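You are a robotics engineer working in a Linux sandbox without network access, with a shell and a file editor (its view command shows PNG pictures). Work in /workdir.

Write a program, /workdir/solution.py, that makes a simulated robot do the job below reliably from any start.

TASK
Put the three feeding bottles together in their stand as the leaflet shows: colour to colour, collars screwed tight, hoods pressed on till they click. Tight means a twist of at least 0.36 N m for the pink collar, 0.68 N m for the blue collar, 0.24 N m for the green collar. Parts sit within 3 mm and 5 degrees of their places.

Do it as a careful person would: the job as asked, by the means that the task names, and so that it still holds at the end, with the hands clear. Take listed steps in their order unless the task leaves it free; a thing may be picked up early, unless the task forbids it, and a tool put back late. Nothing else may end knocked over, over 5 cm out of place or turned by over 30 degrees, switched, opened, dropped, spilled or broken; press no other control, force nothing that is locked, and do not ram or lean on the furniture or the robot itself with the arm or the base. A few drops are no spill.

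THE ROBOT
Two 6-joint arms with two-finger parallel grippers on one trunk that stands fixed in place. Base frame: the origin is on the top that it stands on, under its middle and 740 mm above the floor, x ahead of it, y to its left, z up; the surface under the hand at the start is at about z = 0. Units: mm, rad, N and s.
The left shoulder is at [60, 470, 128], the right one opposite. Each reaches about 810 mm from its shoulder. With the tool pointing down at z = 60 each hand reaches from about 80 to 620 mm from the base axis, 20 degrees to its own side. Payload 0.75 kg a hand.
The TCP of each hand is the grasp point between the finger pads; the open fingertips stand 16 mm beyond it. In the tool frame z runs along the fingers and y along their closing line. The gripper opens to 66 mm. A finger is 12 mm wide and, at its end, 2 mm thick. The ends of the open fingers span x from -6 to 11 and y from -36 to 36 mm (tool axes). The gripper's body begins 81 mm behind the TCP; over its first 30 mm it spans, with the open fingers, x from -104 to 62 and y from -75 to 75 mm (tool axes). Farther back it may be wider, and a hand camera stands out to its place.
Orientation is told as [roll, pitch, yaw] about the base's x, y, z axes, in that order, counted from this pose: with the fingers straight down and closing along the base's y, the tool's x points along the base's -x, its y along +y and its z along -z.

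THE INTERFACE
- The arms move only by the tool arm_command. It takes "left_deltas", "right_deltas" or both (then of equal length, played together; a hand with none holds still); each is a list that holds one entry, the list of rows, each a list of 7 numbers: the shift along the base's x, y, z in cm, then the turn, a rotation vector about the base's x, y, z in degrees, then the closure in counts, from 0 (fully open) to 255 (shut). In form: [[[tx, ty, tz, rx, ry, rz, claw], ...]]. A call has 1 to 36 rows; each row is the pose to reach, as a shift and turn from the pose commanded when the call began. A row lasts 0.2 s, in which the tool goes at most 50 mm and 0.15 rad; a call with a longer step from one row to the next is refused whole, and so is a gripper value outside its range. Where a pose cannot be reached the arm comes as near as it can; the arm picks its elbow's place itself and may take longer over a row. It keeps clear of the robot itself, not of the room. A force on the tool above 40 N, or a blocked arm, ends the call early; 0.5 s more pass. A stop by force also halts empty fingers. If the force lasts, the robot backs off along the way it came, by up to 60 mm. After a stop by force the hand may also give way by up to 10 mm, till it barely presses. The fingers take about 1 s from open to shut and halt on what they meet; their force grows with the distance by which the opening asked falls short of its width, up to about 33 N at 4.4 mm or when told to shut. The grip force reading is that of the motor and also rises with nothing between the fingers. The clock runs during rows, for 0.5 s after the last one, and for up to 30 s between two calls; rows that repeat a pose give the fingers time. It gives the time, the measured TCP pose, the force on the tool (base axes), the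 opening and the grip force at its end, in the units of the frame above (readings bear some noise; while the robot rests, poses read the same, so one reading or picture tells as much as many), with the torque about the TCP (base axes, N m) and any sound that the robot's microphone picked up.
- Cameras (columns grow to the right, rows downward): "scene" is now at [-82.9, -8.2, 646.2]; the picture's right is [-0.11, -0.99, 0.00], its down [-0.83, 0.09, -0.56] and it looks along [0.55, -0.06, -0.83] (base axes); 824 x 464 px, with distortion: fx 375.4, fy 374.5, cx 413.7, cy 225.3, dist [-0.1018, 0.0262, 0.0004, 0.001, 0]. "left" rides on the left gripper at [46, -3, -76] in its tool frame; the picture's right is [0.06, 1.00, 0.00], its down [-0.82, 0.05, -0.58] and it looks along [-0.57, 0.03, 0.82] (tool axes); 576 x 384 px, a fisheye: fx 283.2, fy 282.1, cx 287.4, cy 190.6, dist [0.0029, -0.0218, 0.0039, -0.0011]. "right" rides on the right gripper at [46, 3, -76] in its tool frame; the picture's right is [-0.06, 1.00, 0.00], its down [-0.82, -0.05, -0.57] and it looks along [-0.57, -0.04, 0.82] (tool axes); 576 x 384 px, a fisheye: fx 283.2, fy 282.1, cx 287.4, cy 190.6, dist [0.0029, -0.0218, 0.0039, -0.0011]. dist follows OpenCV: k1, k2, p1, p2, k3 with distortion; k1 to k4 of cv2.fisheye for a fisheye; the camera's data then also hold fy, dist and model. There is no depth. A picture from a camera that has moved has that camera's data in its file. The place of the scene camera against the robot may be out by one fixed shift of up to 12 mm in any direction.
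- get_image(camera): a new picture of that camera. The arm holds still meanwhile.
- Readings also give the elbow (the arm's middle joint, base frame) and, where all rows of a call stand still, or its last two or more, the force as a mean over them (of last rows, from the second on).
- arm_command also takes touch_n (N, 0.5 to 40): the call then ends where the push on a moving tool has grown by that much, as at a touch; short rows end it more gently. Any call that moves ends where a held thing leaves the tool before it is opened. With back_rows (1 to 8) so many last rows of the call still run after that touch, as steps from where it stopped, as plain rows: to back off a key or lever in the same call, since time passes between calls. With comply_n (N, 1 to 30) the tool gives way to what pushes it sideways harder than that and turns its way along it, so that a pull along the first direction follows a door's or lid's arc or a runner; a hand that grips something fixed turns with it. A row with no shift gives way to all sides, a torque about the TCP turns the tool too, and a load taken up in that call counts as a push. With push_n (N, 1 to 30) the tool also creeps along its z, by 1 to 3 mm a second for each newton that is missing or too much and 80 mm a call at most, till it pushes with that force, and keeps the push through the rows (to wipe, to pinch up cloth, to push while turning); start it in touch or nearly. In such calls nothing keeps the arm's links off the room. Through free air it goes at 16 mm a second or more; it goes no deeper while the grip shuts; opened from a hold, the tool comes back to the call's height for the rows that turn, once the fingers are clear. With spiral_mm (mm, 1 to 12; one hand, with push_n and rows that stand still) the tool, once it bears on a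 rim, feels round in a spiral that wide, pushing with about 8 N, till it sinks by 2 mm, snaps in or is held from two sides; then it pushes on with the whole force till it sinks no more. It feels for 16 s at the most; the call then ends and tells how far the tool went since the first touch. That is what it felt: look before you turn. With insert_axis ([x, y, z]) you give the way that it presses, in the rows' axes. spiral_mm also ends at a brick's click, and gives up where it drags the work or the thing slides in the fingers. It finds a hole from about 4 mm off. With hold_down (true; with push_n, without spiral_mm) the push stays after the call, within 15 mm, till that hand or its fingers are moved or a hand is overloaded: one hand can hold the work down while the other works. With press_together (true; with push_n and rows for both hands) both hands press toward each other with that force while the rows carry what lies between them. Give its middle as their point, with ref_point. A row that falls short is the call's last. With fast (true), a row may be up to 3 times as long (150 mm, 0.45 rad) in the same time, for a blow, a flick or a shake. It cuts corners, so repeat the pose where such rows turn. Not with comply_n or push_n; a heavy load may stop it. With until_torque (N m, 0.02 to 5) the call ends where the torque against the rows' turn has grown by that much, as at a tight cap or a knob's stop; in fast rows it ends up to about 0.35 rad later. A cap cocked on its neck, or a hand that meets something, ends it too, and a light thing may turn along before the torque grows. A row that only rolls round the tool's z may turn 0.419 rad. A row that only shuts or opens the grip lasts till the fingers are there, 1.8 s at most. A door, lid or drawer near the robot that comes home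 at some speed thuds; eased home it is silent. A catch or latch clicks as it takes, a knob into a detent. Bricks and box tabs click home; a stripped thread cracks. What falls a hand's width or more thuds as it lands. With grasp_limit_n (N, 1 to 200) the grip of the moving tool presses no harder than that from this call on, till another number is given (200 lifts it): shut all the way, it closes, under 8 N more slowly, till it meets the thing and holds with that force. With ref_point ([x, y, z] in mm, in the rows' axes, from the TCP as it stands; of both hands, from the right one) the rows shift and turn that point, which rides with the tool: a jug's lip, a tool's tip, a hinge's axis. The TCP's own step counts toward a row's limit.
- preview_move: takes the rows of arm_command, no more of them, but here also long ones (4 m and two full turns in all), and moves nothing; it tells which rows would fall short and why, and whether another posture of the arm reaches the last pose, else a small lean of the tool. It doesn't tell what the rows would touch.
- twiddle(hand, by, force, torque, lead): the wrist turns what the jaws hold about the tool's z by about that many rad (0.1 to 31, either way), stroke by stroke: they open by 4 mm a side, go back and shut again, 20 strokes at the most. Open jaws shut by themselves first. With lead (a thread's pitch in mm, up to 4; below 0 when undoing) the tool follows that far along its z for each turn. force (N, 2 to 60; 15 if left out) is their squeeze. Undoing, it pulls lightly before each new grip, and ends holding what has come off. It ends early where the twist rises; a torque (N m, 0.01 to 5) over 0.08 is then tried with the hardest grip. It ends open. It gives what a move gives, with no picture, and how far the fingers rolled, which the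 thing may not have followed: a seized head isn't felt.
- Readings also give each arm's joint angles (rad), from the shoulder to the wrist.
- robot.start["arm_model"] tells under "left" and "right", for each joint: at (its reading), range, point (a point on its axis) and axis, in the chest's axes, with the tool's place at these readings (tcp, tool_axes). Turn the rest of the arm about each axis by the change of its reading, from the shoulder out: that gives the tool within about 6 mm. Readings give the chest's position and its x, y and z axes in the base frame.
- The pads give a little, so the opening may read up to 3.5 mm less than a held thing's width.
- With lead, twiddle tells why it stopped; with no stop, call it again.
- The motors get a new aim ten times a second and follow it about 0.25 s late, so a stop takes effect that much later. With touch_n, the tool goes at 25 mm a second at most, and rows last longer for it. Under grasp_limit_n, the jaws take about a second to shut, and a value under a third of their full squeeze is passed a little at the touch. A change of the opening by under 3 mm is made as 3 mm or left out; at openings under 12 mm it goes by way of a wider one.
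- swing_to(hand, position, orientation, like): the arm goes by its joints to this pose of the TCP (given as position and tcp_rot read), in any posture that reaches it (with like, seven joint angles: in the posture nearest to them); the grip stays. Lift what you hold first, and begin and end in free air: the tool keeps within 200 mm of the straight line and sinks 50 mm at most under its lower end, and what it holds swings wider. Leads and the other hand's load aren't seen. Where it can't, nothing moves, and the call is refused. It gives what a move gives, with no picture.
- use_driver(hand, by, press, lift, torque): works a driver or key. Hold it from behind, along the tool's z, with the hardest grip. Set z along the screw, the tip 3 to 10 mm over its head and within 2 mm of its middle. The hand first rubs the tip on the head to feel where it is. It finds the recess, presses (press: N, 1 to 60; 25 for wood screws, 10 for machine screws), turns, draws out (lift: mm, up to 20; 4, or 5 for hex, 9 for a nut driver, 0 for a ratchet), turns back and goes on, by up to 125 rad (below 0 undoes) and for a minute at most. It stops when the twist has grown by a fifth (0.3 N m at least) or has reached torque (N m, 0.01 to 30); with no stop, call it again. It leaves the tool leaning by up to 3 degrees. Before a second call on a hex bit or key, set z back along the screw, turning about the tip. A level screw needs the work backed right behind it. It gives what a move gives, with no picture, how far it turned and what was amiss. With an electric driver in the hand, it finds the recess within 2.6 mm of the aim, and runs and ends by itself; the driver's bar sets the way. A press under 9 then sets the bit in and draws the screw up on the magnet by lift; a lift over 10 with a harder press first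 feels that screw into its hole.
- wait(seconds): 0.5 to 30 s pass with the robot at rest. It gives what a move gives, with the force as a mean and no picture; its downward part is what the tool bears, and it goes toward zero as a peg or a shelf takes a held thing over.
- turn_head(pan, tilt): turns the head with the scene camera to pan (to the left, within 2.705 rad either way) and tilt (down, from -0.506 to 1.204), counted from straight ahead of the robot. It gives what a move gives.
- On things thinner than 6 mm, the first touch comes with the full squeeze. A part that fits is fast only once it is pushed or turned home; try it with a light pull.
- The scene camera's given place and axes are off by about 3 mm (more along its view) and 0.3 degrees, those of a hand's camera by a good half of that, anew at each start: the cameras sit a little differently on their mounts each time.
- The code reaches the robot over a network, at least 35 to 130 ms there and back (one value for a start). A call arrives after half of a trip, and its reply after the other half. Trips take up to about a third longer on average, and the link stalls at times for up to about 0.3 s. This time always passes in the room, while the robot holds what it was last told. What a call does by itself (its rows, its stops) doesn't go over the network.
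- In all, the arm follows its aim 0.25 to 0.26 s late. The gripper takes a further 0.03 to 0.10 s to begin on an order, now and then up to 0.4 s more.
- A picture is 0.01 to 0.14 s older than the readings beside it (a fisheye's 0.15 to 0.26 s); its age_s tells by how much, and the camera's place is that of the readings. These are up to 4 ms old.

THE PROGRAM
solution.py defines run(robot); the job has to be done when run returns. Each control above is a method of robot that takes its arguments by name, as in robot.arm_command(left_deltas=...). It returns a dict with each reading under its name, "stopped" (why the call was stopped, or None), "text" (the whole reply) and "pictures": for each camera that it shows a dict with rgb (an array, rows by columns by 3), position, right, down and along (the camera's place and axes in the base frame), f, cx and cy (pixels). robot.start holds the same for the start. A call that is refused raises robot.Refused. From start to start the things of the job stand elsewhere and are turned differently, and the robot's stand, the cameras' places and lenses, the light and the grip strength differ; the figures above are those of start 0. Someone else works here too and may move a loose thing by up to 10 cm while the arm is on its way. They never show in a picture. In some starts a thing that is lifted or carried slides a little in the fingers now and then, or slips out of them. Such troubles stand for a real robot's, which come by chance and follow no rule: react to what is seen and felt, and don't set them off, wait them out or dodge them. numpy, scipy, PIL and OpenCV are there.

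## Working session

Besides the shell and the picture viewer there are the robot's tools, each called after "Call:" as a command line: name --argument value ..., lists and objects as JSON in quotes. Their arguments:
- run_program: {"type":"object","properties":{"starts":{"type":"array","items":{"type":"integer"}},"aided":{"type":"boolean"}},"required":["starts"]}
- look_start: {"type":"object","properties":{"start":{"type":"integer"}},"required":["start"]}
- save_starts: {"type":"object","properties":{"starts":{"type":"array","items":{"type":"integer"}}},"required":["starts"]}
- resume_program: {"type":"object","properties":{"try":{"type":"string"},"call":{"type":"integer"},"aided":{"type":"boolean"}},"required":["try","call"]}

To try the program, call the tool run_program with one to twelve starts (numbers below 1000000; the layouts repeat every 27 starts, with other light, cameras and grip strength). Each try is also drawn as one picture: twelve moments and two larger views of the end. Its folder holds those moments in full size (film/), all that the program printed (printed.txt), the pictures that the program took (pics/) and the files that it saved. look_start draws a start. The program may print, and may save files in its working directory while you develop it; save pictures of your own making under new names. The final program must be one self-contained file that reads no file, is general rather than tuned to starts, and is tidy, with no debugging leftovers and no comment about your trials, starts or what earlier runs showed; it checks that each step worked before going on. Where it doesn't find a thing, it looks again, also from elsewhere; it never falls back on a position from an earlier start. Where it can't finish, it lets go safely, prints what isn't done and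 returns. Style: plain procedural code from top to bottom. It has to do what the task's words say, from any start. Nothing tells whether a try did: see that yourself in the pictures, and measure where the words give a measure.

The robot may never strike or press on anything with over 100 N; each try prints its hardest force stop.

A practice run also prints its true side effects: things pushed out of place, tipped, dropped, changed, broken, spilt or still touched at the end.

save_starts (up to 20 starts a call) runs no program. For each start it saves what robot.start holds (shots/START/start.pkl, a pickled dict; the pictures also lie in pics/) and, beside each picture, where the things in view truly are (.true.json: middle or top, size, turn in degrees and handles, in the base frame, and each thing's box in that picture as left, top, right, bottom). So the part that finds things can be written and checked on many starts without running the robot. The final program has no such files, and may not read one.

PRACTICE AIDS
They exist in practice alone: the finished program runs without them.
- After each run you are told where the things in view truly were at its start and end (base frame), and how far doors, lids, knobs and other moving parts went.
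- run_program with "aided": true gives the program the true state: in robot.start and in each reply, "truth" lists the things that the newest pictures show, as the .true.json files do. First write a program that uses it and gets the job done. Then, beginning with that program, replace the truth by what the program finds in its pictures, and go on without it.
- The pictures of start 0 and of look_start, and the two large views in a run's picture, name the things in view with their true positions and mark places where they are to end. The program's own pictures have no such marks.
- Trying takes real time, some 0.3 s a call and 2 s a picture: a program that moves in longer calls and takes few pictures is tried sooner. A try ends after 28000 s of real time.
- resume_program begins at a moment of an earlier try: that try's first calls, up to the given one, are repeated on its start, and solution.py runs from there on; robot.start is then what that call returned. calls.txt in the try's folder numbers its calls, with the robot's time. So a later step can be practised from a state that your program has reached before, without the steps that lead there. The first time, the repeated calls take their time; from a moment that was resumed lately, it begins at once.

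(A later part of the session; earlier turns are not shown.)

Call:
run_program --starts '[325,326,327,330,331,333,334,337,340,341,342,343]'

```text
start 325: the program ran to its end; ended at 992 s after 658 calls; force stops 0; side effects: none; picture: runs/025_start325/film.png
truly, at the start (base frame, mm): bottle stand middle [475.0, -26.0, 24.0], turned 91.0 degrees; pink feeding bottle middle [414.0, 263.0, 71.0], turned 91.0 degrees; latex teat middle [614.0, -263.0, 31.0], turned 91.0 degrees; blue feeding bottle middle [407.0, -334.0, 71.0], turned 141.0 degrees; latex teat middle [621.0, -200.0, 31.0], turned -45.0 degrees; green feeding bottle middle [457.0, -214.0, 71.0], turned -133.0 degrees; latex teat middle [388.0, -49.0, 31.0], turned -163.0 degrees; pink collar middle [623.0, 65.0, 20.0], turned -42.0 degrees; pink hood middle [565.0, -389.0, 30.0], turned -21.0 degrees; blue collar middle [590.0, 234.0, 20.0], turned -14.0 degrees; blue hood middle [499.0, 294.0, 32.0], turned 37.0 degrees; green collar middle [659.0, -62.0, 20.0], turned -101.0 degrees; green hood middle [434.0, 154.0, 32.0], turned -75.0 degrees; bottle leaflet middle [195.0, -86.0, 133.0], turned 95.0 degrees; bottle mat middle [510.0, -25.0, 4.0], turned 91.0 degrees; orange t-shirt middle [313.0, 508.0, 32.0], its own corners (two of the hem, then the upper outer ends) [[317.0, 429.0, 1.0], [309.0, 501.0, 1.0], [411.0, 557.0, 1.0], [236.0, 453.0, 1.0]], the middle of its top edge [336.0, 592.0, 5.0], 20% lying open
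truly, at the end (base frame, mm): bottle stand middle [456.0, -58.0, 23.0], turned 179.0 degrees; pink feeding bottle middle [540.0, -58.0, 80.0], turned 41.0 degrees; blue feeding bottle middle [457.0, -57.0, 80.0], turned 138.0 degrees; green feeding bottle middle [371.0, -55.0, 79.0], turned -134.0 degrees; pink collar middle [539.0, -58.0, 141.0], turned -123.0 degrees; pink hood middle [539.0, -58.0, 170.0], turned -55.0 degrees; blue collar middle [456.0, -57.0, 140.0], turned -165.0 degrees; blue hood middle [456.0, -57.0, 169.0], turned 25.0 degrees; green collar middle [370.0, -55.0, 139.0], turned -178.0 degrees; green hood middle [370.0, -55.0, 168.0], turned -68.0 degrees; orange t-shirt middle [313.0, 508.0, 32.0], its own corners (two of the hem, then the upper outer ends) [[317.0, 429.0, 1.0], [309.0, 501.0, 1.0], [411.0, 557.0, 1.0], [236.0, 453.0, 1.0]], the middle of its top edge [336.0, 592.0, 5.0], 20% lying open; bottle leaflet middle [195.0, -86.0, 133.0], turned 95.0 degrees
Setback: the stand has been moved
Setback: the stand has been moved

start 326: the program ran to its end; ended at 996 s after 645 calls; force stops 0; side effects: none; picture: runs/025_start326/film.png
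truly, at the start (base frame, mm): bottle stand middle [467.0, -20.0, 24.0], turned 90.0 degrees; pink feeding bottle middle [410.0, 426.0, 27.0], turned -7.0 degrees; latex teat middle [339.0, -292.0, 27.0], turned -146.0 degrees; blue feeding bottle middle [519.0, -469.0, 27.0], turned -1.0 degrees; latex teat middle [666.0, -71.0, 27.0], turned 53.0 degrees; green feeding bottle middle [468.0, -196.0, 71.0], turned -4.0 degrees; latex teat middle [356.0, 87.0, 31.0], turned 85.0 degrees; pink collar middle [365.0, -5.0, 20.0], turned 76.0 degrees; pink hood middle [515.0, -286.0, 32.0], turned 93.0 degrees; blue collar middle [623.0, 316.0, 20.0], turned 52.0 degrees; blue hood middle [509.0, 297.0, 32.0], turned 128.0 degrees; green collar middle [559.0, -208.0, 20.0], turned -82.0 degrees; green hood middle [452.0, 198.0, 32.0], turned 97.0 degrees; bottle leaflet middle [201.0, 72.0, 133.0], turned 92.0 degrees; bottle mat middle [502.0, -20.0, 4.0], turned 90.0 degrees; orange t-shirt middle [313.0, 508.0, 32.0], its own corners (two of the hem, then the upper outer ends) [[317.0, 429.0, 1.0], [309.0, 501.0, 1.0], [411.0, 557.0, 1.0], [236.0, 453.0, 1.0]], the middle of its top edge [336.0, 592.0, 5.0], 20% lying open
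truly, at the end (base frame, mm): bottle stand middle [449.0, -91.0, 24.0], turned -163.0 degrees; pink feeding bottle middle [530.0, -65.0, 81.0], turned 45.0 degrees; blue feeding bottle middle [451.0, -91.0, 81.0], turned 63.0 degrees; green feeding bottle middle [369.0, -118.0, 81.0], turned -5.0 degrees; pink collar middle [530.0, -65.0, 141.0], turned 26.0 degrees; pink hood middle [530.0, -65.0, 170.0], turned 150.0 degrees; blue collar middle [451.0, -91.0, 141.0], turned 5.0 degrees; blue hood middle [451.0, -91.0, 170.0], turned -180.0 degrees; green collar middle [369.0, -118.0, 141.0], turned -171.0 degrees; green hood middle [369.0, -118.0, 170.0], turned 149.0 degrees; orange t-shirt middle [313.0, 508.0, 32.0], its own corners (two of the hem, then the upper outer ends) [[317.0, 429.0, 1.0], [309.0, 501.0, 1.0], [411.0, 557.0, 1.0], [236.0, 453.0, 1.0]], the middle of its top edge [336.0, 592.0, 5.0], 20% lying open; bottle leaflet middle [201.0, 72.0, 133.0], turned 92.0 degrees
Setback: can't bring the bottle to its place

start 327: the program ran to its end; ended at 958 s after 661 calls; force stops 0; side effects: none; picture: runs/025_start327/film.png
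truly, at the start (base frame, mm): bottle stand middle [467.0, -20.0, 24.0], turned 90.0 degrees; pink feeding bottle middle [412.0, 270.0, 71.0], turned 90.0 degrees; latex teat middle [602.0, -260.0, 31.0], turned 90.0 degrees; blue feeding bottle middle [424.0, -463.0, 27.0], turned 2.0 degrees; latex teat middle [638.0, 101.0, 31.0], turned 106.0 degrees; green feeding bottle middle [392.0, -240.0, 71.0], turned -97.0 degrees; latex teat middle [374.0, 96.0, 31.0], turned 11.0 degrees; pink collar middle [378.0, 169.0, 20.0], turned 156.0 degrees; pink hood middle [539.0, -392.0, 29.0], turned -53.0 degrees; blue collar middle [640.0, 237.0, 20.0], turned -160.0 degrees; blue hood middle [482.0, 313.0, 32.0], turned 88.0 degrees; green collar middle [526.0, -239.0, 20.0], turned -94.0 degrees; green hood middle [358.0, 21.0, 32.0], turned -27.0 degrees; bottle leaflet middle [196.0, -7.0, 133.0], turned 90.0 degrees; bottle mat middle [502.0, -20.0, 4.0], turned 90.0 degrees; orange t-shirt middle [313.0, 508.0, 32.0], its own corners (two of the hem, then the upper outer ends) [[317.0, 429.0, 1.0], [309.0, 501.0, 1.0], [411.0, 557.0, 1.0], [236.0, 453.0, 1.0]], the middle of its top edge [336.0, 592.0, 5.0], 20% lying open
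truly, at the end (base frame, mm): bottle stand middle [451.0, -90.0, 24.0], turned -162.0 degrees; pink feeding bottle middle [533.0, -63.0, 81.0], turned 20.0 degrees; blue feeding bottle middle [453.0, -90.0, 81.0], turned 109.0 degrees; green feeding bottle middle [370.0, -116.0, 81.0], turned -94.0 degrees; pink collar middle [533.0, -63.0, 141.0], turned 157.0 degrees; pink hood middle [533.0, -63.0, 170.0], turned -83.0 degrees; blue collar middle [453.0, -90.0, 141.0], turned 140.0 degrees; blue hood middle [453.0, -90.0, 170.0], turned -26.0 degrees; green collar middle [370.0, -116.0, 141.0], turned -160.0 degrees; green hood middle [370.0, -116.0, 170.0], turned -99.0 degrees; orange t-shirt middle [313.0, 508.0, 32.0], its own corners (two of the hem, then the upper outer ends) [[317.0, 429.0, 1.0], [309.0, 501.0, 1.0], [411.0, 557.0, 1.0], [236.0, 453.0, 1.0]], the middle of its top edge [336.0, 592.0, 5.0], 20% lying open

start 330: the program ran to its end; ended at 965 s after 675 calls; force stops 0; side effects: none; picture: runs/025_start330/film.png
truly, at the start (base frame, mm): bottle stand middle [467.0, -20.0, 24.0], turned 89.0 degrees; pink feeding bottle middle [415.0, 270.0, 71.0], turned 89.0 degrees; latex teat middle [599.0, -262.0, 31.0], turned 89.0 degrees; blue feeding bottle middle [609.0, -337.0, 71.0], turned -145.0 degrees; latex teat middle [361.0, -177.0, 31.0], turned -31.0 degrees; green feeding bottle middle [465.0, -235.0, 71.0], turned -95.0 degrees; latex teat middle [667.0, 158.0, 27.0], turned 81.0 degrees; pink collar middle [367.0, 79.0, 20.0], turned 155.0 degrees; pink hood middle [374.0, -384.0, 30.0], turned -3.0 degrees; blue collar middle [597.0, 278.0, 20.0], turned -108.0 degrees; blue hood middle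 [401.0, 356.0, 28.0], turned -115.0 degrees; green collar middle [363.0, -64.0, 20.0], turned -107.0 degrees; green hood middle [448.0, 182.0, 32.0], turned 8.0 degrees; bottle leaflet middle [205.0, -54.0, 133.0], turned 87.0 degrees; bottle mat middle [502.0, -21.0, 4.0], turned 89.0 degrees; orange t-shirt middle [313.0, 508.0, 32.0], its own corners (two of the hem, then the upper outer ends) [[317.0, 429.0, 1.0], [309.0, 501.0, 1.0], [411.0, 557.0, 1.0], [236.0, 453.0, 1.0]], the middle of its top edge [336.0, 592.0, 5.0], 20% lying open
truly, at the end (base frame, mm): bottle stand middle [453.0, 62.0, 24.0], turned 168.0 degrees; pink feeding bottle middle [535.0, 46.0, 81.0], turned 39.0 degrees; blue feeding bottle middle [452.0, 61.0, 81.0], turned -97.0 degrees; green feeding bottle middle [369.0, 79.0, 81.0], turned -38.0 degrees; pink collar middle [535.0, 46.0, 141.0], turned 91.0 degrees; pink hood middle [535.0, 46.0, 170.0], turned 140.0 degrees; blue collar middle [452.0, 61.0, 141.0], turned 134.0 degrees; blue hood middle [452.0, 61.0, 170.0], turned 117.0 degrees; green collar middle [369.0, 79.0, 141.0], turned -104.0 degrees; green hood middle [369.0, 79.0, 170.0], turned 121.0 degrees; orange t-shirt middle [313.0, 508.0, 32.0], its own corners (two of the hem, then the upper outer ends) [[317.0, 429.0, 1.0], [309.0, 501.0, 1.0], [411.0, 557.0, 1.0], [236.0, 453.0, 1.0]], the middle of its top edge [336.0, 592.0, 5.0], 20% lying open; bottle leaflet middle [205.0, -54.0, 133.0], turned 87.0 degrees
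Setback: the latex teat needs another grip
Setback: the latex teat needs another grip

start 331: the program ran to its end; ended at 969 s after 643 calls; force stops 0; side effects: none; picture: runs/025_start331/film.png
truly, at the start (base frame, mm): bottle stand middle [467.0, -20.0, 24.0], turned 90.0 degrees; pink feeding bottle middle [412.0, 270.0, 71.0], turned 90.0 degrees; latex teat middle [510.0, -269.0, 31.0], turned -141.0 degrees; blue feeding bottle middle [379.0, -289.0, 71.0], turned 11.0 degrees; latex teat middle [623.0, -242.0, 31.0], turned 12.0 degrees; green feeding bottle middle [432.0, -195.0, 71.0], turned 166.0 degrees; latex teat middle [671.0, 164.0, 26.0], turned 62.0 degrees; pink collar middle [675.0, 81.0, 16.0], turned -53.0 degrees; pink hood middle [507.0, -378.0, 31.0], turned 179.0 degrees; blue collar middle [581.0, 291.0, 20.0], turned -9.0 degrees; blue hood middle [501.0, 304.0, 32.0], turned -109.0 degrees; green collar middle [364.0, -48.0, 20.0], turned -129.0 degrees; green hood middle [369.0, 188.0, 32.0], turned 46.0 degrees; bottle leaflet middle [197.0, -10.0, 133.0], turned 89.0 degrees; bottle mat middle [502.0, -20.0, 4.0], turned 90.0 degrees; orange t-shirt middle [313.0, 508.0, 32.0], its own corners (two of the hem, then the upper outer ends) [[317.0, 429.0, 1.0], [309.0, 501.0, 1.0], [411.0, 557.0, 1.0], [236.0, 453.0, 1.0]], the middle of its top edge [336.0, 592.0, 5.0], 20% lying open
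truly, at the end (base frame, mm): bottle stand middle [458.0, 60.0, 24.0], turned 167.0 degrees; pink feeding bottle middle [540.0, 42.0, 81.0], turned 52.0 degrees; blue feeding bottle middle [459.0, 61.0, 81.0], turned 37.0 degrees; green feeding bottle middle [376.0, 80.0, 81.0], turned -130.0 degrees; pink collar middle [540.0, 42.0, 141.0], turned -160.0 degrees; pink hood middle [540.0, 42.0, 170.0], turned -29.0 degrees; blue collar middle [459.0, 61.0, 141.0], turned -146.0 degrees; blue hood middle [459.0, 61.0, 170.0], turned 111.0 degrees; green collar middle [376.0, 80.0, 141.0], turned -118.0 degrees; green hood middle [376.0, 80.0, 170.0], turned 54.0 degrees; orange t-shirt middle [313.0, 508.0, 32.0], its own corners (two of the hem, then the upper outer ends) [[317.0, 429.0, 1.0], [309.0, 501.0, 1.0], [411.0, 557.0, 1.0], [236.0, 453.0, 1.0]], the middle of its top edge [336.0, 592.0, 5.0], 20% lying open

start 333: the program ran to its end; ended at 992 s after 663 calls; force stops 0; side effects: none; picture: runs/025_start333/film.png
truly, at the start (base frame, mm): bottle stand middle [475.0, -24.0, 24.0], turned 90.0 degrees; pink feeding bottle middle [420.0, 426.0, 27.0], turned 175.0 degrees; latex teat middle [610.0, -264.0, 31.0], turned 90.0 degrees; blue feeding bottle middle [436.0, -279.0, 71.0], turned 172.0 degrees; latex teat middle [414.0, -195.0, 31.0], turned 137.0 degrees; green feeding bottle middle [657.0, 8.0, 71.0], turned 121.0 degrees; latex teat middle [385.0, 64.0, 31.0], turned -47.0 degrees; pink collar middle [478.0, 168.0, 20.0], turned 145.0 degrees; pink hood middle [431.0, -395.0, 29.0], turned -143.0 degrees; blue collar middle [641.0, 273.0, 20.0], turned -1.0 degrees; blue hood middle [489.0, 271.0,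 32.0], turned 98.0 degrees; green collar middle [682.0, -80.0, 16.0], turned -89.0 degrees; green hood middle [362.0, 169.0, 32.0], turned -178.0 degrees; bottle leaflet middle [197.0, -69.0, 133.0], turned 88.0 degrees; bottle mat middle [510.0, -24.0, 4.0], turned 90.0 degrees; orange t-shirt middle [313.0, 508.0, 32.0], its own corners (two of the hem, then the upper outer ends) [[317.0, 429.0, 1.0], [309.0, 501.0, 1.0], [411.0, 557.0, 1.0], [236.0, 453.0, 1.0]], the middle of its top edge [336.0, 592.0, 5.0], 20% lying open
truly, at the end (base frame, mm): bottle stand middle [461.0, -66.0, 24.0], turned -172.0 degrees; pink feeding bottle middle [545.0, -54.0, 81.0], turned -14.0 degrees; blue feeding bottle middle [460.0, -67.0, 81.0], turned 172.0 degrees; green feeding bottle middle [378.0, -77.0, 81.0], turned 98.0 degrees; pink collar middle [545.0, -54.0, 141.0], turned 7.0 degrees; pink hood middle [545.0, -54.0, 170.0], turned -162.0 degrees; blue collar middle [460.0, -67.0, 141.0], turned -169.0 degrees; blue hood middle [460.0, -67.0, 170.0], turned 105.0 degrees; green collar middle [378.0, -77.0, 141.0], turned -123.0 degrees; green hood middle [378.0, -77.0, 170.0], turned -72.0 degrees; orange t-shirt middle [313.0, 508.0, 32.0], its own corners (two of the hem, then the upper outer ends) [[317.0, 429.0, 1.0], [309.0, 501.0, 1.0], [411.0, 557.0, 1.0], [236.0, 453.0, 1.0]], the middle of its top edge [336.0, 592.0, 5.0], 20% lying open; bottle leaflet middle [197.0, -69.0, 133.0], turned 88.0 degrees
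Setback: can't bring the collar to its place

start 334: the program ran to its end; ended at 1072 s after 731 calls; force stops 0; side effects: none; picture: runs/025_start334/film.png
truly, at the start (base frame, mm): bottle stand middle [470.0, -152.0, 24.0], turned -1.0 degrees; pink feeding bottle middle [405.0, 276.0, 71.0], turned -11.0 degrees; latex teat middle [602.0, -310.0, 31.0], turned 90.0 degrees; blue feeding bottle middle [420.0, -371.0, 71.0], turned 170.0 degrees; latex teat middle [673.0, -298.0, 23.0], turned 49.0 degrees; green feeding bottle middle [362.0, -264.0, 71.0], turned 156.0 degrees; latex teat middle [383.0, 50.0, 31.0], turned 110.0 degrees; pink collar middle [635.0, -18.0, 20.0], turned -45.0 degrees; pink hood middle [567.0, -443.0, 29.0], turned -146.0 degrees; blue collar middle [549.0, 211.0, 20.0], turned 133.0 degrees; blue hood middle [531.0, 303.0, 29.0], turned 18.0 degrees; green collar middle [437.0, -46.0, 20.0], turned 125.0 degrees; green hood middle [620.0, 99.0, 32.0], turned -153.0 degrees; bottle leaflet middle [203.0, -17.0, 133.0], turned 92.0 degrees; bottle mat middle [502.0, -70.0, 4.0], turned 90.0 degrees; orange t-shirt middle [313.0, 458.0, 32.0], its own corners (two of the hem, then the upper outer ends) [[317.0, 379.0, 1.0], [309.0, 451.0, 1.0], [411.0, 507.0, 1.0], [236.0, 403.0, 1.0]], the middle of its top edge [336.0, 542.0, 5.0], 20% lying open
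truly, at the end (base frame, mm): bottle stand middle [462.0, -91.0, 24.0], turned 6.0 degrees; pink feeding bottle middle [378.0, -100.0, 81.0], turned -92.0 degrees; blue feeding bottle middle [463.0, -91.0, 81.0], turned 152.0 degrees; green feeding bottle middle [546.0, -83.0, 81.0], turned -173.0 degrees; pink collar middle [378.0, -100.0, 141.0], turned -150.0 degrees; pink hood middle [378.0, -100.0, 170.0], turned 148.0 degrees; blue collar middle [463.0, -91.0, 141.0], turned -17.0 degrees; blue hood middle [463.0, -91.0, 170.0], turned -118.0 degrees; green collar middle [546.0, -83.0, 141.0], turned 110.0 degrees; green hood middle [546.0, -83.0, 170.0], turned -46.0 degrees; orange t-shirt middle [313.0, 458.0, 32.0], its own corners (two of the hem, then the upper outer ends) [[317.0, 379.0, 1.0], [309.0, 451.0, 1.0], [411.0, 507.0, 1.0], [236.0, 403.0, 1.0]], the middle of its top edge [336.0, 542.0, 5.0], 20% lying open
Setback: can't bring the teat to its place
Setback: the green collar needs another grip

start 337: the program ran to its end; ended at 1846 s after 1097 calls; force stops 0; side effects: none; picture: runs/025_start337/film.png
truly, at the start (base frame, mm): bottle stand middle [467.0, -70.0, 24.0], turned 90.0 degrees; pink feeding bottle middle [403.0, 389.0, 27.0], turned 5.0 degrees; latex teat middle [602.0, -310.0, 31.0], turned 90.0 degrees; blue feeding bottle middle [366.0, -360.0, 71.0], turned -69.0 degrees; latex teat middle [353.0, -91.0, 31.0], turned 153.0 degrees; green feeding bottle middle [646.0, -167.0, 71.0], turned 155.0 degrees; latex teat middle [675.0, 155.0, 23.0], turned 17.0 degrees; pink collar middle [619.0, 0.0, 20.0], turned -66.0 degrees; pink hood middle [459.0, -416.0, 32.0], turned -15.0 degrees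; blue collar middle [592.0, 283.0, 19.0], turned -104.0 degrees; blue hood middle [440.0, 206.0, 32.0], turned 30.0 degrees; green collar middle [665.0, -83.0, 17.0], turned 91.0 degrees; green hood middle [373.0, 86.0, 32.0], turned -105.0 degrees; bottle leaflet middle [209.0, -145.0, 133.0], turned 91.0 degrees; bottle mat middle [502.0, -70.0, 4.0], turned 90.0 degrees; orange t-shirt middle [313.0, 459.0, 31.0], its own corners (two of the hem, then the upper outer ends) [[317.0, 379.0, 1.0], [310.0, 451.0, 1.0], [410.0, 508.0, 1.0], [236.0, 403.0, 1.0]], the middle of its top edge [336.0, 542.0, 5.0], 20% lying open
truly, at the end (base frame, mm): bottle stand middle [449.0, -86.0, 24.0], turned -159.0 degrees; pink feeding bottle middle [528.0, -55.0, 81.0], turned 130.0 degrees; blue feeding bottle middle [449.0, -87.0, 81.0], turned -79.0 degrees; green feeding bottle middle [371.0, -118.0, 81.0], turned -159.0 degrees; latex teat middle [516.0, -56.0, 155.0], turned -76.0 degrees; pink collar middle [619.0, 0.0, 20.0], turned -66.0 degrees; pink hood middle [459.0, -416.0, 32.0], turned -15.0 degrees; blue collar middle [449.0, -87.0, 141.0], turned 62.0 degrees; blue hood middle [449.0, -87.0, 170.0], turned -46.0 degrees; green collar middle [371.0, -118.0, 141.0], turned 43.0 degrees; green hood middle [371.0, -118.0, 170.0], turned -33.0 degrees; orange t-shirt middle [313.0, 458.0, 31.0], its own corners (two of the hem, then the upper outer ends) [[317.0, 379.0, 1.0], [310.0, 451.0, 1.0], [410.0, 508.0, 1.0], [236.0, 403.0, 1.0]], the middle of its top edge [336.0, 542.0, 5.0], 20% lying open; bottle leaflet middle [209.0, -145.0, 133.0], turned 91.0 degrees
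Setback: can't bring the teat to its place
Setback: can't bring the teat to its place
Setback: the latex teat doesn't sit right
Setback: the latex teat doesn't sit right
Setback: the latex teat doesn't sit right
Setback: the latex teat isn't where it was
Setback: the latex teat isn't where it was
Setback: the latex teat isn't where it was
Setback: the latex teat isn't where it was
Setback: the latex teat isn't where it was
Setback: the latex teat isn't where it was
Setback: the latex teat isn't where it was
Setback: the latex teat isn't where it was
Setback: the latex teat isn't where it was
Setback: the latex teat isn't where it was
Setback: the latex teat isn't where it was
Setback: the latex teat isn't where it was
Setback: the latex teat isn't where it was
Setback: the latex teat isn't where it was
Setback: the latex teat isn't where it was
Setback: the latex teat isn't where it was
Setback: the latex teat isn't where it was
Not done: the teat of the pink bottle isn't in place
Not done: the collar of the pink bottle isn't in place
Not done: the hood of the pink bottle isn't in place

start 340: the program ran to its end; ended at 906 s after 597 calls; force stops 0; side effects: none; picture: runs/025_start340/film.png
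truly, at the start (base frame, mm): bottle stand middle [465.0, -19.0, 24.0], turned 90.0 degrees; pink feeding bottle middle [424.0, 312.0, 71.0], turned 74.0 degrees; latex teat middle [601.0, -259.0, 31.0], turned 90.0 degrees; blue feeding bottle middle [377.0, -423.0, 63.0], turned 79.0 degrees; latex teat middle [647.0, 16.0, 31.0], turned -69.0 degrees; green feeding bottle middle [382.0, -249.0, 71.0], turned 130.0 degrees; latex teat middle [378.0, -124.0, 31.0], turned -91.0 degrees; pink collar middle [500.0, 158.0, 20.0], turned 17.0 degrees; pink hood middle [588.0, -384.0, 30.0], turned -65.0 degrees; blue collar middle [633.0, 284.0, 20.0], turned 126.0 degrees; blue hood middle [541.0, 275.0, 32.0], turned 132.0 degrees; green collar middle [661.0, -65.0, 17.0], turned 2.0 degrees; green hood middle [367.0, 135.0, 32.0], turned 15.0 degrees; bottle leaflet middle [193.0, 9.0, 133.0], turned 97.0 degrees; bottle mat middle [500.0, -19.0, 4.0], turned 90.0 degrees
truly, at the end (base frame, mm): bottle stand middle [457.0, 45.0, 24.0], turned 9.0 degrees; pink feeding bottle middle [372.0, 33.0, 81.0], turned 70.0 degrees; blue feeding bottle middle [457.0, 44.0, 81.0], turned 129.0 degrees; green feeding bottle middle [539.0, 58.0, 81.0], turned 123.0 degrees; pink collar middle [372.0, 33.0, 141.0], turned -8.0 degrees; pink hood middle [372.0, 33.0, 170.0], turned 56.0 degrees; blue collar middle [457.0, 44.0, 141.0], turned 119.0 degrees; blue hood middle [457.0, 44.0, 170.0], turned 28.0 degrees; green collar middle [539.0, 58.0, 141.0], turned 3.0 degrees; green hood middle [539.0, 58.0, 170.0], turned 84.0 degrees; orange t-shirt middle [313.0, 508.0, 32.0], its own corners (two of the hem, then the upper outer ends) [[317.0, 429.0, 1.0], [309.0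, 501.0, 1.0], [411.0, 557.0, 1.0], [236.0, 453.0, 1.0]], the middle of its top edge [336.0, 592.0, 5.0], 20% lying open

start 341: the program ran to its end; ended at 988 s after 638 calls; force stops 0; side effects: none; picture: runs/025_start341/film.png
truly, at the start (base frame, mm): bottle stand middle [467.0, -20.0, 24.0], turned 90.0 degrees; pink feeding bottle middle [480.0, 273.0, 71.0], turned -151.0 degrees; latex teat middle [602.0, -260.0, 31.0], turned 90.0 degrees; blue feeding bottle middle [434.0, -467.0, 27.0], turned 178.0 degrees; latex teat middle [620.0, -80.0, 31.0], turned 21.0 degrees; green feeding bottle middle [369.0, -115.0, 71.0], turned -132.0 degrees; latex teat middle [375.0, 95.0, 31.0], turned 157.0 degrees; pink collar middle [655.0, 53.0, 19.0], turned -163.0 degrees; pink hood middle [506.0, -287.0, 32.0], turned 93.0 degrees; blue collar middle [668.0, 258.0, 17.0], turned -48.0 degrees; blue hood middle [523.0, 378.0, 24.0], turned -85.0 degrees; green collar middle [541.0, -216.0, 20.0], turned 1.0 degrees; green hood middle [376.0, 181.0, 32.0], turned -2.0 degrees; bottle leaflet middle [205.0, -36.0, 133.0], turned 88.0 degrees; bottle mat middle [502.0, -20.0, 4.0], turned 90.0 degrees; orange t-shirt middle [313.0, 508.0, 32.0], its own corners (two of the hem, then the upper outer ends) [[317.0, 429.0, 1.0], [309.0, 501.0, 1.0], [411.0, 557.0, 1.0], [236.0, 453.0, 1.0]], the middle of its top edge [336.0, 592.0, 5.0], 20% lying open
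truly, at the end (base frame, mm): bottle stand middle [444.0, 37.0, 23.0], turned -175.0 degrees; pink feeding bottle middle [527.0, 44.0, 80.0], turned 145.0 degrees; blue feeding bottle middle [443.0, 36.0, 79.0], turned -134.0 degrees; green feeding bottle middle [358.0, 29.0, 79.0], turned -99.0 degrees; pink collar middle [526.0, 44.0, 141.0], turned 82.0 degrees; pink hood middle [526.0, 44.0, 170.0], turned 92.0 degrees; blue collar middle [442.0, 36.0, 140.0], turned 154.0 degrees; blue hood middle [442.0, 36.0, 169.0], turned 170.0 degrees; green collar middle [357.0, 29.0, 139.0], turned -67.0 degrees; green hood middle [357.0, 29.0, 168.0], turned 164.0 degrees; orange t-shirt middle [313.0, 508.0, 32.0], its own corners (two of the hem, then the upper outer ends) [[317.0, 429.0, 1.0], [309.0, 501.0, 1.0], [411.0, 557.0, 1.0], [236.0, 453.0, 1.0]], the middle of its top edge [336.0, 592.0, 5.0], 20% lying open; bottle leaflet middle [205.0, -36.0, 133.0], turned 88.0 degrees

start 342: the program ran to its end; ended at 863 s after 583 calls; force stops 0; side effects: none; picture: runs/025_start342/film.png
truly, at the start (base frame, mm): bottle stand middle [467.0, -70.0, 24.0], turned 90.0 degrees; pink feeding bottle middle [409.0, 340.0, 63.0], turned 92.0 degrees; latex teat middle [564.0, -314.0, 31.0], turned 164.0 degrees; blue feeding bottle middle [475.0, -336.0, 71.0], turned -80.0 degrees; latex teat middle [569.0, -217.0, 31.0], turned 3.0 degrees; green feeding bottle middle [640.0, -88.0, 71.0], turned 79.0 degrees; latex teat middle [617.0, 38.0, 31.0], turned 168.0 degrees; pink collar middle [677.0, 138.0, 16.0], turned 6.0 degrees; pink hood middle [620.0, -399.0, 32.0], turned -159.0 degrees; blue collar middle [639.0, 235.0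, 20.0], turned -166.0 degrees; blue hood middle [465.0, 207.0, 32.0], turned 176.0 degrees; green collar middle [491.0, -246.0, 20.0], turned 82.0 degrees; green hood middle [364.0, 102.0, 32.0], turned 84.0 degrees; bottle leaflet middle [211.0, 34.0, 133.0], turned 90.0 degrees; bottle mat middle [502.0, -70.0, 4.0], turned 90.0 degrees; orange t-shirt middle [313.0, 458.0, 32.0], its own corners (two of the hem, then the upper outer ends) [[317.0, 379.0, 1.0], [309.0, 451.0, 1.0], [411.0, 507.0, 1.0], [236.0, 403.0, 1.0]], the middle of its top edge [336.0, 542.0, 5.0], 20% lying open
truly, at the end (base frame, mm): bottle stand middle [454.0, -33.0, 24.0], turned 170.0 degrees; pink feeding bottle middle [538.0, -47.0, 81.0], turned -19.0 degrees; blue feeding bottle middle [455.0, -34.0, 81.0], turned -73.0 degrees; green feeding bottle middle [371.0, -17.0, 81.0], turned 94.0 degrees; pink collar middle [538.0, -47.0, 141.0], turned -141.0 degrees; pink hood middle [538.0, -47.0, 170.0], turned -46.0 degrees; blue collar middle [455.0, -34.0, 141.0], turned 77.0 degrees; blue hood middle [455.0, -34.0, 170.0], turned -109.0 degrees; green collar middle [371.0, -17.0, 141.0], turned 34.0 degrees; green hood middle [371.0, -17.0, 170.0], turned 174.0 degrees; orange t-shirt middle [313.0, 458.0, 32.0], its own corners (two of the hem, then the upper outer ends) [[317.0, 379.0, 1.0], [309.0, 451.0, 1.0], [411.0, 507.0, 1.0], [236.0, 403.0, 1.0]], the middle of its top edge [336.0, 542.0, 5.0], 20% lying open; bottle leaflet middle [211.0, 34.0, 133.0], turned 90.0 degrees
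Setback: the latex teat needs another grip

start 343: the program ran to its end; ended at 1011 s after 678 calls; force stops 0; side effects: none; picture: runs/025_start343/film.png
truly, at the start (base frame, mm): bottle stand middle [467.0, -20.0, 24.0], turned 90.0 degrees; pink feeding bottle middle [502.0, 440.0, 27.0], turned -176.0 degrees; latex teat middle [602.0, -260.0, 31.0], turned 90.0 degrees; blue feeding bottle middle [426.0, -437.0, 63.0], turned -14.0 degrees; latex teat middle [366.0, -120.0, 31.0], turned 73.0 degrees; green feeding bottle middle [355.0, 61.0, 71.0], turned 20.0 degrees; latex teat middle [582.0, 207.0, 31.0], turned 48.0 degrees; pink collar middle [650.0, -4.0, 20.0], turned -47.0 degrees; pink hood middle [464.0, -286.0, 32.0], turned 177.0 degrees; blue collar middle [595.0, 334.0, 19.0], turned 112.0 degrees; blue hood middle [490.0, 268.0, 32.0], turned 120.0 degrees; green collar middle [507.0, -215.0, 20.0], turned 90.0 degrees; green hood middle [355.0, 175.0, 32.0], turned -87.0 degrees; bottle leaflet middle [195.0, 35.0, 133.0], turned 86.0 degrees; bottle mat middle [502.0, -20.0, 4.0], turned 90.0 degrees; orange t-shirt middle [313.0, 508.0, 32.0], its own corners (two of the hem, then the upper outer ends) [[317.0, 429.0, 1.0], [309.0, 501.0, 1.0], [411.0, 557.0, 1.0], [236.0, 453.0, 1.0]], the middle of its top edge [336.0, 592.0, 5.0], 20% lying open
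truly, at the end (base frame, mm): bottle stand middle [459.0, -67.0, 24.0], turned -168.0 degrees; pink feeding bottle middle [542.0, -48.0, 81.0], turned 20.0 degrees; blue feeding bottle middle [460.0, -67.0, 81.0], turned -33.0 degrees; green feeding bottle middle [376.0, -87.0, 81.0], turned -28.0 degrees; pink collar middle [542.0, -48.0, 141.0], turned -134.0 degrees; pink hood middle [542.0, -48.0, 170.0], turned -131.0 degrees; blue collar middle [460.0, -67.0, 141.0], turned 81.0 degrees; blue hood middle [460.0, -67.0, 170.0], turned 132.0 degrees; green collar middle [376.0, -87.0, 141.0], turned -8.0 degrees; green hood middle [376.0, -87.0, 170.0], turned 18.0 degrees; orange t-shirt middle [313.0, 508.0, 32.0], its own corners (two of the hem, then the upper outer ends) [[317.0, 429.0, 1.0], [309.0, 501.0, 1.0], [411.0, 557.0, 1.0], [236.0, 453.0, 1.0]], the middle of its top edge [336.0, 592.0, 5.0], 20% lying open; bottle leaflet middle [195.0, 35.0, 133.0], turned 86.0 degrees
Setback: the left hand didn't get hold of the collar
Setback: the blue collar needs another grip
```

```bash
cd /workdir; ls runs/025_start337 | head; ls runs/025_start337/pics | wc -l; head -c 600 runs/025_start337/calls.txt; wc -l runs/025_start337/calls.txt; cat mont.py
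```

```text
calls.txt
film
film.png
pics
printed.txt
solution.py
1030
1 0.8 s swing_to
2 1.6 s swing_to
3 2.7 s turn_head
4 5.7 s arm_command
5 5.7 s get_image
6 5.8 s get_image
7 5.8 s get_image
8 8.4 s arm_command
9 8.5 s get_image
10 8.5 s get_image
11 8.6 s get_image
12 11.6 s arm_command
13 11.6 s get_image
14 11.7 s get_image
15 14.1 s arm_command
16 14.1 s get_image
17 14.2 s get_image
18 17.8 s arm_command
19 17.8 s get_image
20 17.9 s get_image
21 21.3 s arm_command
22 21.3 s get_image
23 21.4 s get_image
24 26.4 s arm_command
25 26.4 s get_image
26 26.5 s get_image
27 30.1 s arm_command
28 30.1 s get_image
29 30.2 s get_image
30 33.0 s arm_command
31 31097 runs/025_start337/calls.txt
"""python3 mont.py RUN START:N[,N..] ... -> v/a.png (N: call numbers of the trace)"""
import cv2,numpy as np,glob,sys,os
from dev import load
def pic_files(d):
    L=load(d); calls=[t for n,k,r,t in L if n=='get_image']
    fs=sorted([f for f in glob.glob(d+'/pics/*.png') if not os.path.basename(f).startswith('000')],key=lambda f:int(os.path.basename(f).split('_')[0]))
    assert abs(len(fs)-len(calls))<=0,(len(fs),len(calls))
    return dict(zip(calls,fs))
if __name__=='__main__':
  ims=[]
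  for a in sys.argv[2:]:
    s,ns=a.split(':'); P=pic_files(f'/workdir/runs/{sys.argv[1]}_start{s}')
    for n in ns.split(','):
        n=max(k for k in P if k<=int(n)); f=P[n]
        im=cv2.imread(f); im=im if im.shape[1]==576 else im[40:424,124:700].copy()
        cv2.putText(im,f'{s}:{n} {f.split("_")[-1][:-4]}',(4,16),0,0.5,(0,255,255),1); ims.append(im)
  w=2 if len(ims)<=4 else 3
  while len(ims)%w: ims.append(0*ims[0])
  o=np.vstack([np.hstack(ims[i:i+w]) for i in range(0,len(ims),w)])
  if w==3: o=cv2.resize(o,None,fx=.8,fy=.8,interpolation=cv2.INTER_AREA)
  cv2.imwrite('/workdir/v/a.png',o)
```

View /workdir/runs/025_start337/film.png

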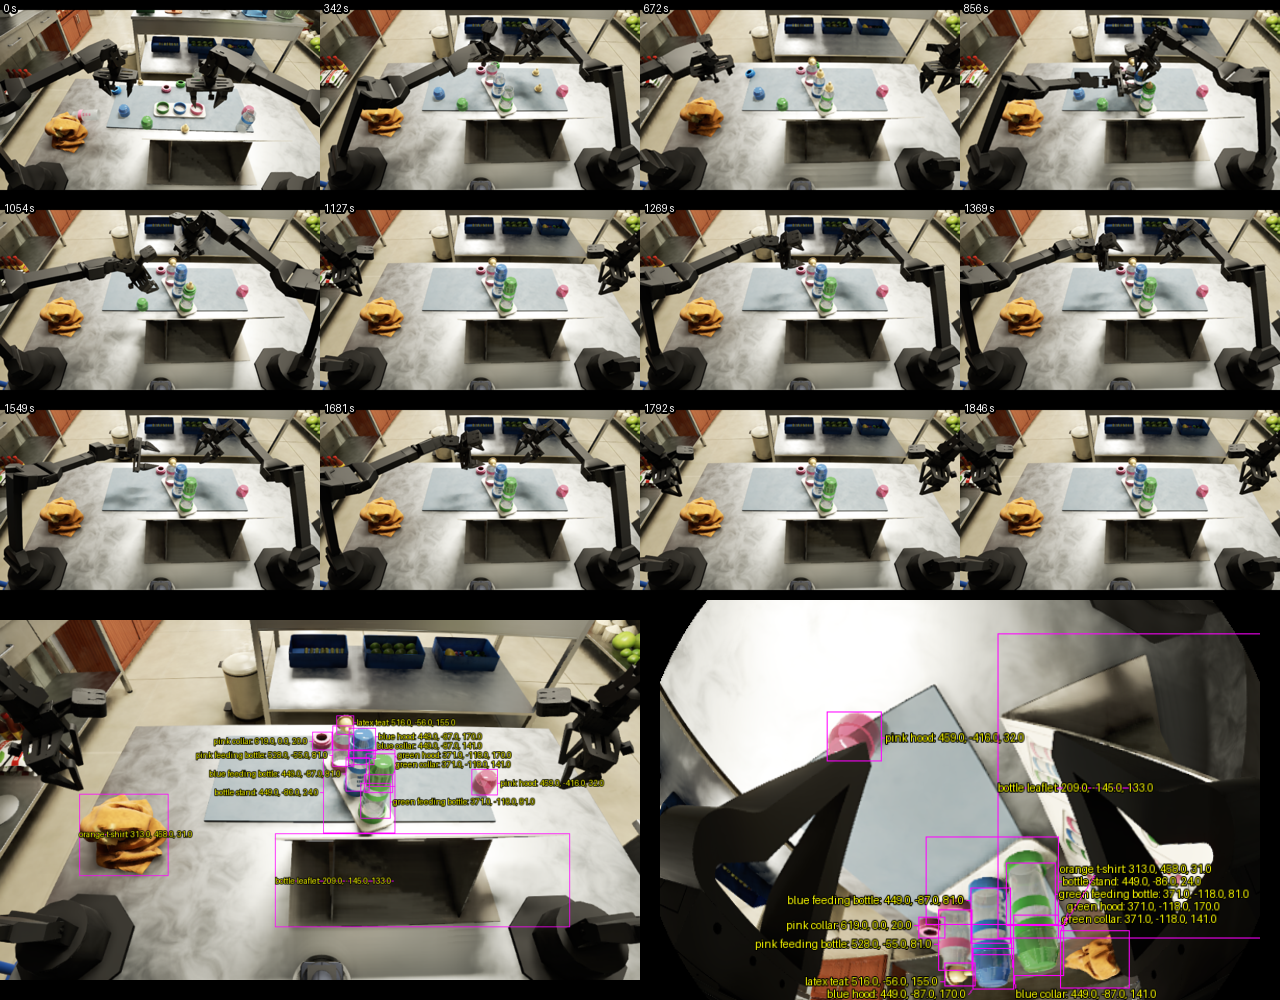

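```bash
cd /workdir && ls runs/025_start337/pics | sed -n '1,12p'; cat runs/025_start337/pics/$(ls runs/025_start337/pics | grep json | sed -n 30p); echo; awk '{printf "%s:%s:%s ", $1,$2,substr($4,1,1)} END{print ""}' runs/025_start337/calls.txt | cut -c1-7500 | tail -c 5500
```

```text
000_left.json
000_left.png
000_right.json
000_right.png
000_scene.json
000_scene.png
006_scene.json
006_scene.png
007_left.json
007_left.png
008_right.json
008_right.png
{"position": [281.5, 485.8, 304.1], "right": [0.8605, 0.5028, -0.0825], "down": [0.4304, -0.6305, 0.6459], "along": [0.2726, -0.5913, -0.7589], "f": 283.2, "cx": 287.4, "cy": 190.6, "fy": 282.1, "dist": [0.0029, -0.0218, 0.0039, -0.0011], "model": "fisheye", "age_s": 0.17}
83:228.2:a 184:229.2:a 185:229.2:g 186:232.4:a 187:235.2:a 188:235.2:g 189:235.3:g 190:235.4:g 191:237.3:a 192:238.3:a 193:239.6:a 194:241.6:a 195:241.6:g 196:241.7:g 197:241.8:g 198:243.2:a 199:245.1:a 200:249.3:a 201:251.6:a 202:251.7:g 203:251.8:g 204:251.8:g 205:253.8:a 206:254.8:a 207:257.4:a 208:259.2:a 209:259.3:g 210:262.1:a 211:262.1:g 212:262.2:g 213:262.3:g 214:264.2:a 215:265.1:a 216:266.1:a 217:267.0:a 218:268.6:a 219:268.6:g 220:268.7:g 221:268.8:g 222:270.3:a 223:271.2:a 224:272.2:a 225:273.1:a 226:274.7:a 227:274.7:g 228:274.8:g 229:274.9:g 230:276.7:a 231:277.6:a 232:278.6:a 233:279.6:a 234:281.3:a 235:281.4:g 236:281.4:g 237:281.5:g 238:283.5:a 239:284.4:a 240:284.5:g 241:287.7:a 242:290.5:a 243:290.6:g 244:290.6:g 245:290.7:g 246:292.4:a 247:293.6:a 248:294.9:a 249:296.9:a 250:296.9:g 251:297.0:g 252:297.1:g 253:298.7:a 254:300.7:a 255:305.0:a 256:307.7:a 257:307.8:g 258:307.9:g 259:307.9:g 260:310.0:a 261:310.9:a 262:314.1:a 263:315.9:a 264:315.9:g 265:320.4:a 266:320.4:g 267:320.5:g 268:320.6:g 269:322.8:a 270:323.7:a 271:324.7:a 272:326.2:a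 273:326.3:g 274:326.4:g 275:326.4:g 276:328.1:a 277:329.1:a 278:330.1:a 279:331.6:a 280:331.7:g 281:331.8:g 282:331.8:g 283:333.8:a 284:334.8:a 285:336.3:a 286:336.3:g 287:336.4:g 288:336.5:g 289:338.5:a 290:341.5:a 291:341.6:g 292:341.6:g 293:341.7:g 294:343.5:a 295:344.4:a 296:345.4:a 297:346.9:a 298:347.0:g 299:347.1:g 300:347.1:g 301:348.7:a 302:349.8:a 303:350.7:a 304:352.3:a 305:352.3:g 306:352.4:g 307:352.5:g 308:353.9:a 309:354.9:a 310:355.8:a 311:356.8:a 312:358.3:a 313:358.4:g 314:358.4:g 315:358.5:g 316:360.5:a 317:362.4:a 318:362.5:g 319:362.6:g 320:362.6:g 321:364.9:a 322:366.9:a 323:371.6:a 324:375.6:a 325:375.6:g 326:375.7:g 327:375.8:g 328:378.0:a 329:380.4:a 330:381.9:a 331:383.7:a 332:383.8:g 333:386.1:a 334:386.2:g 335:386.2:g 336:386.3:g 337:388.2:a 338:389.6:a 339:389.6:g 340:389.7:g 341:389.8:g 342:391.3:a 343:393.3:a 344:393.3:g 345:393.4:g 346:393.5:g 347:395.9:a 348:397.8:a 349:401.0:a 350:401.0:g 351:401.1:g 352:401.2:g 353:403.6:a 354:405.8:a 355:406.7:a 356:408.6:a 357:408.6:g 358:410.6:a 359:410.6:g 360:410.7:g 361:410.8:g 362:412.8:a 363:413.7:a 364:414.7:a 365:415.6:a 366:417.2:a 367:417.2:g 368:417.3:g 369:417.4:g 370:419.0:a 371:420.9:a 372:421.0:g 373:421.1:g 374:421.1:g 375:423.4:a 376:425.4:a 377:429.0:a 378:429.1:g 379:429.1:g 380:429.2:g 381:436.2:a 382:439.6:a 383:439.6:g 384:439.7:g 385:439.8:g 386:444.1:a 387:444.1:g 388:449.9:a 389:449.9:g 390:455.1:a 391:455.2:g 392:460.8:a 393:460.9:g 394:466.0:a 395:469.2:a 396:469.2:g 397:469.3:g 398:469.4:g 399:475.0:a 400:478.2:a 401:478.2:g 402:478.3:g 403:478.4:g 404:482.8:a 405:482.8:g 406:488.2:a 407:488.2:g 408:492.1:a 409:492.2:g 410:496.8:a 411:496.8:g 412:502.7:a 413:505.7:a 414:505.8:g 415:505.8:g 416:505.9:g 417:507.9:a 418:510.8:a 419:512.6:a 420:512.7:g 421:515.5:a 422:515.6:g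 423:515.6:g 424:515.7:g 425:517.4:a 426:518.4:a 427:519.3:a 428:520.3:a 429:521.8:a 430:521.9:g 431:522.0:g 432:522.0:g 433:524.8:a 434:526.7:a 435:526.8:g 436:526.8:g 437:526.9:g 438:531.3:a 439:531.3:g 440:531.4:g 441:531.5:g 442:533.7:a 443:535.9:a 444:537.6:a 445:537.7:g 446:540.4:a 447:540.4:g 448:540.5:g 449:540.6:g 450:542.7:a 451:543.7:a 452:544.6:a 453:546.2:a 454:546.2:g 455:546.3:g 456:546.3:g 457:549.0:a 458:551.0:a 459:551.0:g 460:551.1:g 461:551.2:g 462:556.4:a 463:556.5:g 464:556.5:g 465:556.6:g 466:562.2:a 467:565.4:a 468:565.4:g 469:565.5:g 470:565.6:g 471:570.2:a 472:570.3:g 473:574.8:a 474:574.9:g 475:579.2:a 476:579.2:g 477:584.3:a 478:584.4:g 479:587.8:a 480:591.0:a 481:591.0:g 482:591.1:g 483:591.1:g 484:596.0:a 485:599.2:a 486:599.2:g 487:599.3:g 488:599.4:g 489:603.8:a 490:603.9:g 491:608.3:a 492:608.4:g 493:612.6:a 494:612.6:g 495:617.5:a 496:617.6:g 497:623.8:a 498:623.9:g 499:629.8:a 500:629.8:g 501:636.0:a 502:636.0:g 503:642.4:a 504:642.5:g 505:650.8:a 506:650.8:g 507:659.5:a 508:659.6:g 509:664.0:a 510:664.1:g 511:668.1:a 512:668.2:g 513:672.4:a 514:672.4:g 515:676.6:a 516:676.6:g 517:683.9:a 518:683.9:g 519:691.8:a 520:691.9:g 521:697.6:a 522:704.6:a 523:704.7:g 524:704.7:g 525:704.8:g 526:707.0:a 527:708.6:a 528:710.6:a 529:710.8:g 530:715.9:a 531:715.9:g 532:716.0:g 533:716.1:g 534:718.5:a 535:719.5:a 536:720.5:a 537:721.4:a 538:723.0:a 539:724.3:a 540:724.4:g 541:724.4:g 542:724.5:g 543:726.4:a 544:728.4:a 545:728.4:g 546:728.5:g 547:728.6:g 548:731.5:a 549:734.3:a 550:734.4:g 551:734.4:g 552:734.5:g 553:736.9:a 554:738.1:a 555:740.1:a 556:740.1:g 557:743.5:a 558:743.5:g 559:743.6:g 560:743.7:g 561:746.1:a 562:747.1:a 563:748.0:a 564:749.0:a 565:750.6:a 566:751.7:a 567:751.8:g 568:751.9:g 569:751.9:g 570:754.4:a 571:756.3:a 572:756.4:g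 573:756.5:g 574:756.5:g 575:760.9:a 576:764.5:a 577:764.5:g 578:764.6:g 579:764.7:g 580:767.0:a 581:768.2:a 582:771.4:a 583:771.4:g 584:771.5:g 585:771.5:g 586:774.1:a 587:775.0:a 588:776.0:a 589:777.4:a 590:778.3:a 591:783.1:a 592:787.9:a 593:789.0:a 594:790.0:a 595:794.3:a 596:799.1:a 597:800.7:a 598:801.7:a 599:806.0:a 600:810.8:a 601:812.9:a 602:813.8:a 603:819.5:a 604:824.3:a 605:825.9:a 606:827.0:a 607:833.9:a 608:838.7:a 609:840.4:a 610:841.3:a 611:851.3:a 612:856.0:a 613:857.2:a 614:858.1:a 615:865.9:a 616:866.9:a 617:867.8:a 618:868.8:a 619:869.8:a 620:870.7:a 621:872.5:a 622:873.4:a 623:875.4:a 624:876.5:a 625:878.5:a 626:879.3:s 627:882.6:a 628:882.7:g 629:882.8:g 630:882.8:g 631:884.3:s 632:886.3:a 633:886.3:g 634:886.4:g 635:886.5:g 636:889.9:a 637:891.2:a 638:895.0:a 639:895.0:g 640:895.1:g 641:
```

```bash
cd /workdir && cat > m2.py <<'E'
"""python3 m2.py RUN START CALL,CALL,... [crop] -> v/a.png; pictures of a clean run by call number"""
import cv2,numpy as np,glob,sys,os
d=f'/workdir/runs/{sys.argv[1]}_start{sys.argv[2]}'
P={int(os.path.basename(f).split('_')[0])-1:f for f in glob.glob(d+'/pics/*.png')}
ims=[]
for n in sys.argv[3].split(','):
    n=max(k for k in P if k<=int(n)); f=P[n]
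    im=cv2.imread(f); im=im if im.shape[1]==576 else im[40:424,124:700].copy()
    if len(sys.argv)>4: im=im[60:330,120:456].copy()
    cv2.putText(im,f'{n} {f.split("_")[-1][:-4]}',(4,16),0,0.5,(0,255,255),1); ims.append(im)
w=(2 if len(ims)<=4 else 3) if len(sys.argv)<=4 else 4
while len(ims)%w: ims.append(0*ims[0])
o=np.vstack([np.hstack(ims[i:i+w]) for i in range(0,len(ims),w)])
if w==3: o=cv2.resize(o,None,fx=.8,fy=.8,interpolation=cv2.INTER_AREA)
cv2.imwrite('/workdir/v/a.png',o)
E
python3 m2.py 025 337 264,266,268,273,275,280,282,286,291,293,298,300,305,307,313,315 crop; ls runs/025_start337/pics | grep png | awk -F_ '$1>255 && $1<470 {printf "%d%s ", $1-1, substr($2,1,1)}'
```

```text
255l 258l 259s 260r 265l 266s 267r 272l 273s 274r 279l 281l 282s 283r 288l 289s 290r 295l 296s 297r 301l 302s 303r 306l 307s 308r 313l 314s 315r 320l 321s 322r 328l 329s 330r 333l 334s 335r 340r 341s 342l 347r 349r 350s 351l 354r 355s 356l 359r 360s 361l 365r 366s 367l 372r 374r 375s 376l 382r 383s 384l 387r 388s 389l 393r 394s 395l 398s 399l 400r 402l 404r 406l 408r 412r 413s 414l 417s 418l 419r 421l 423r 425l 427r 431r 432s 433l 437r 439r 440s 441l 447r 448s 449l 452r 453s 454l 456r 457s 458l 462r 464r 465s 466l 
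```

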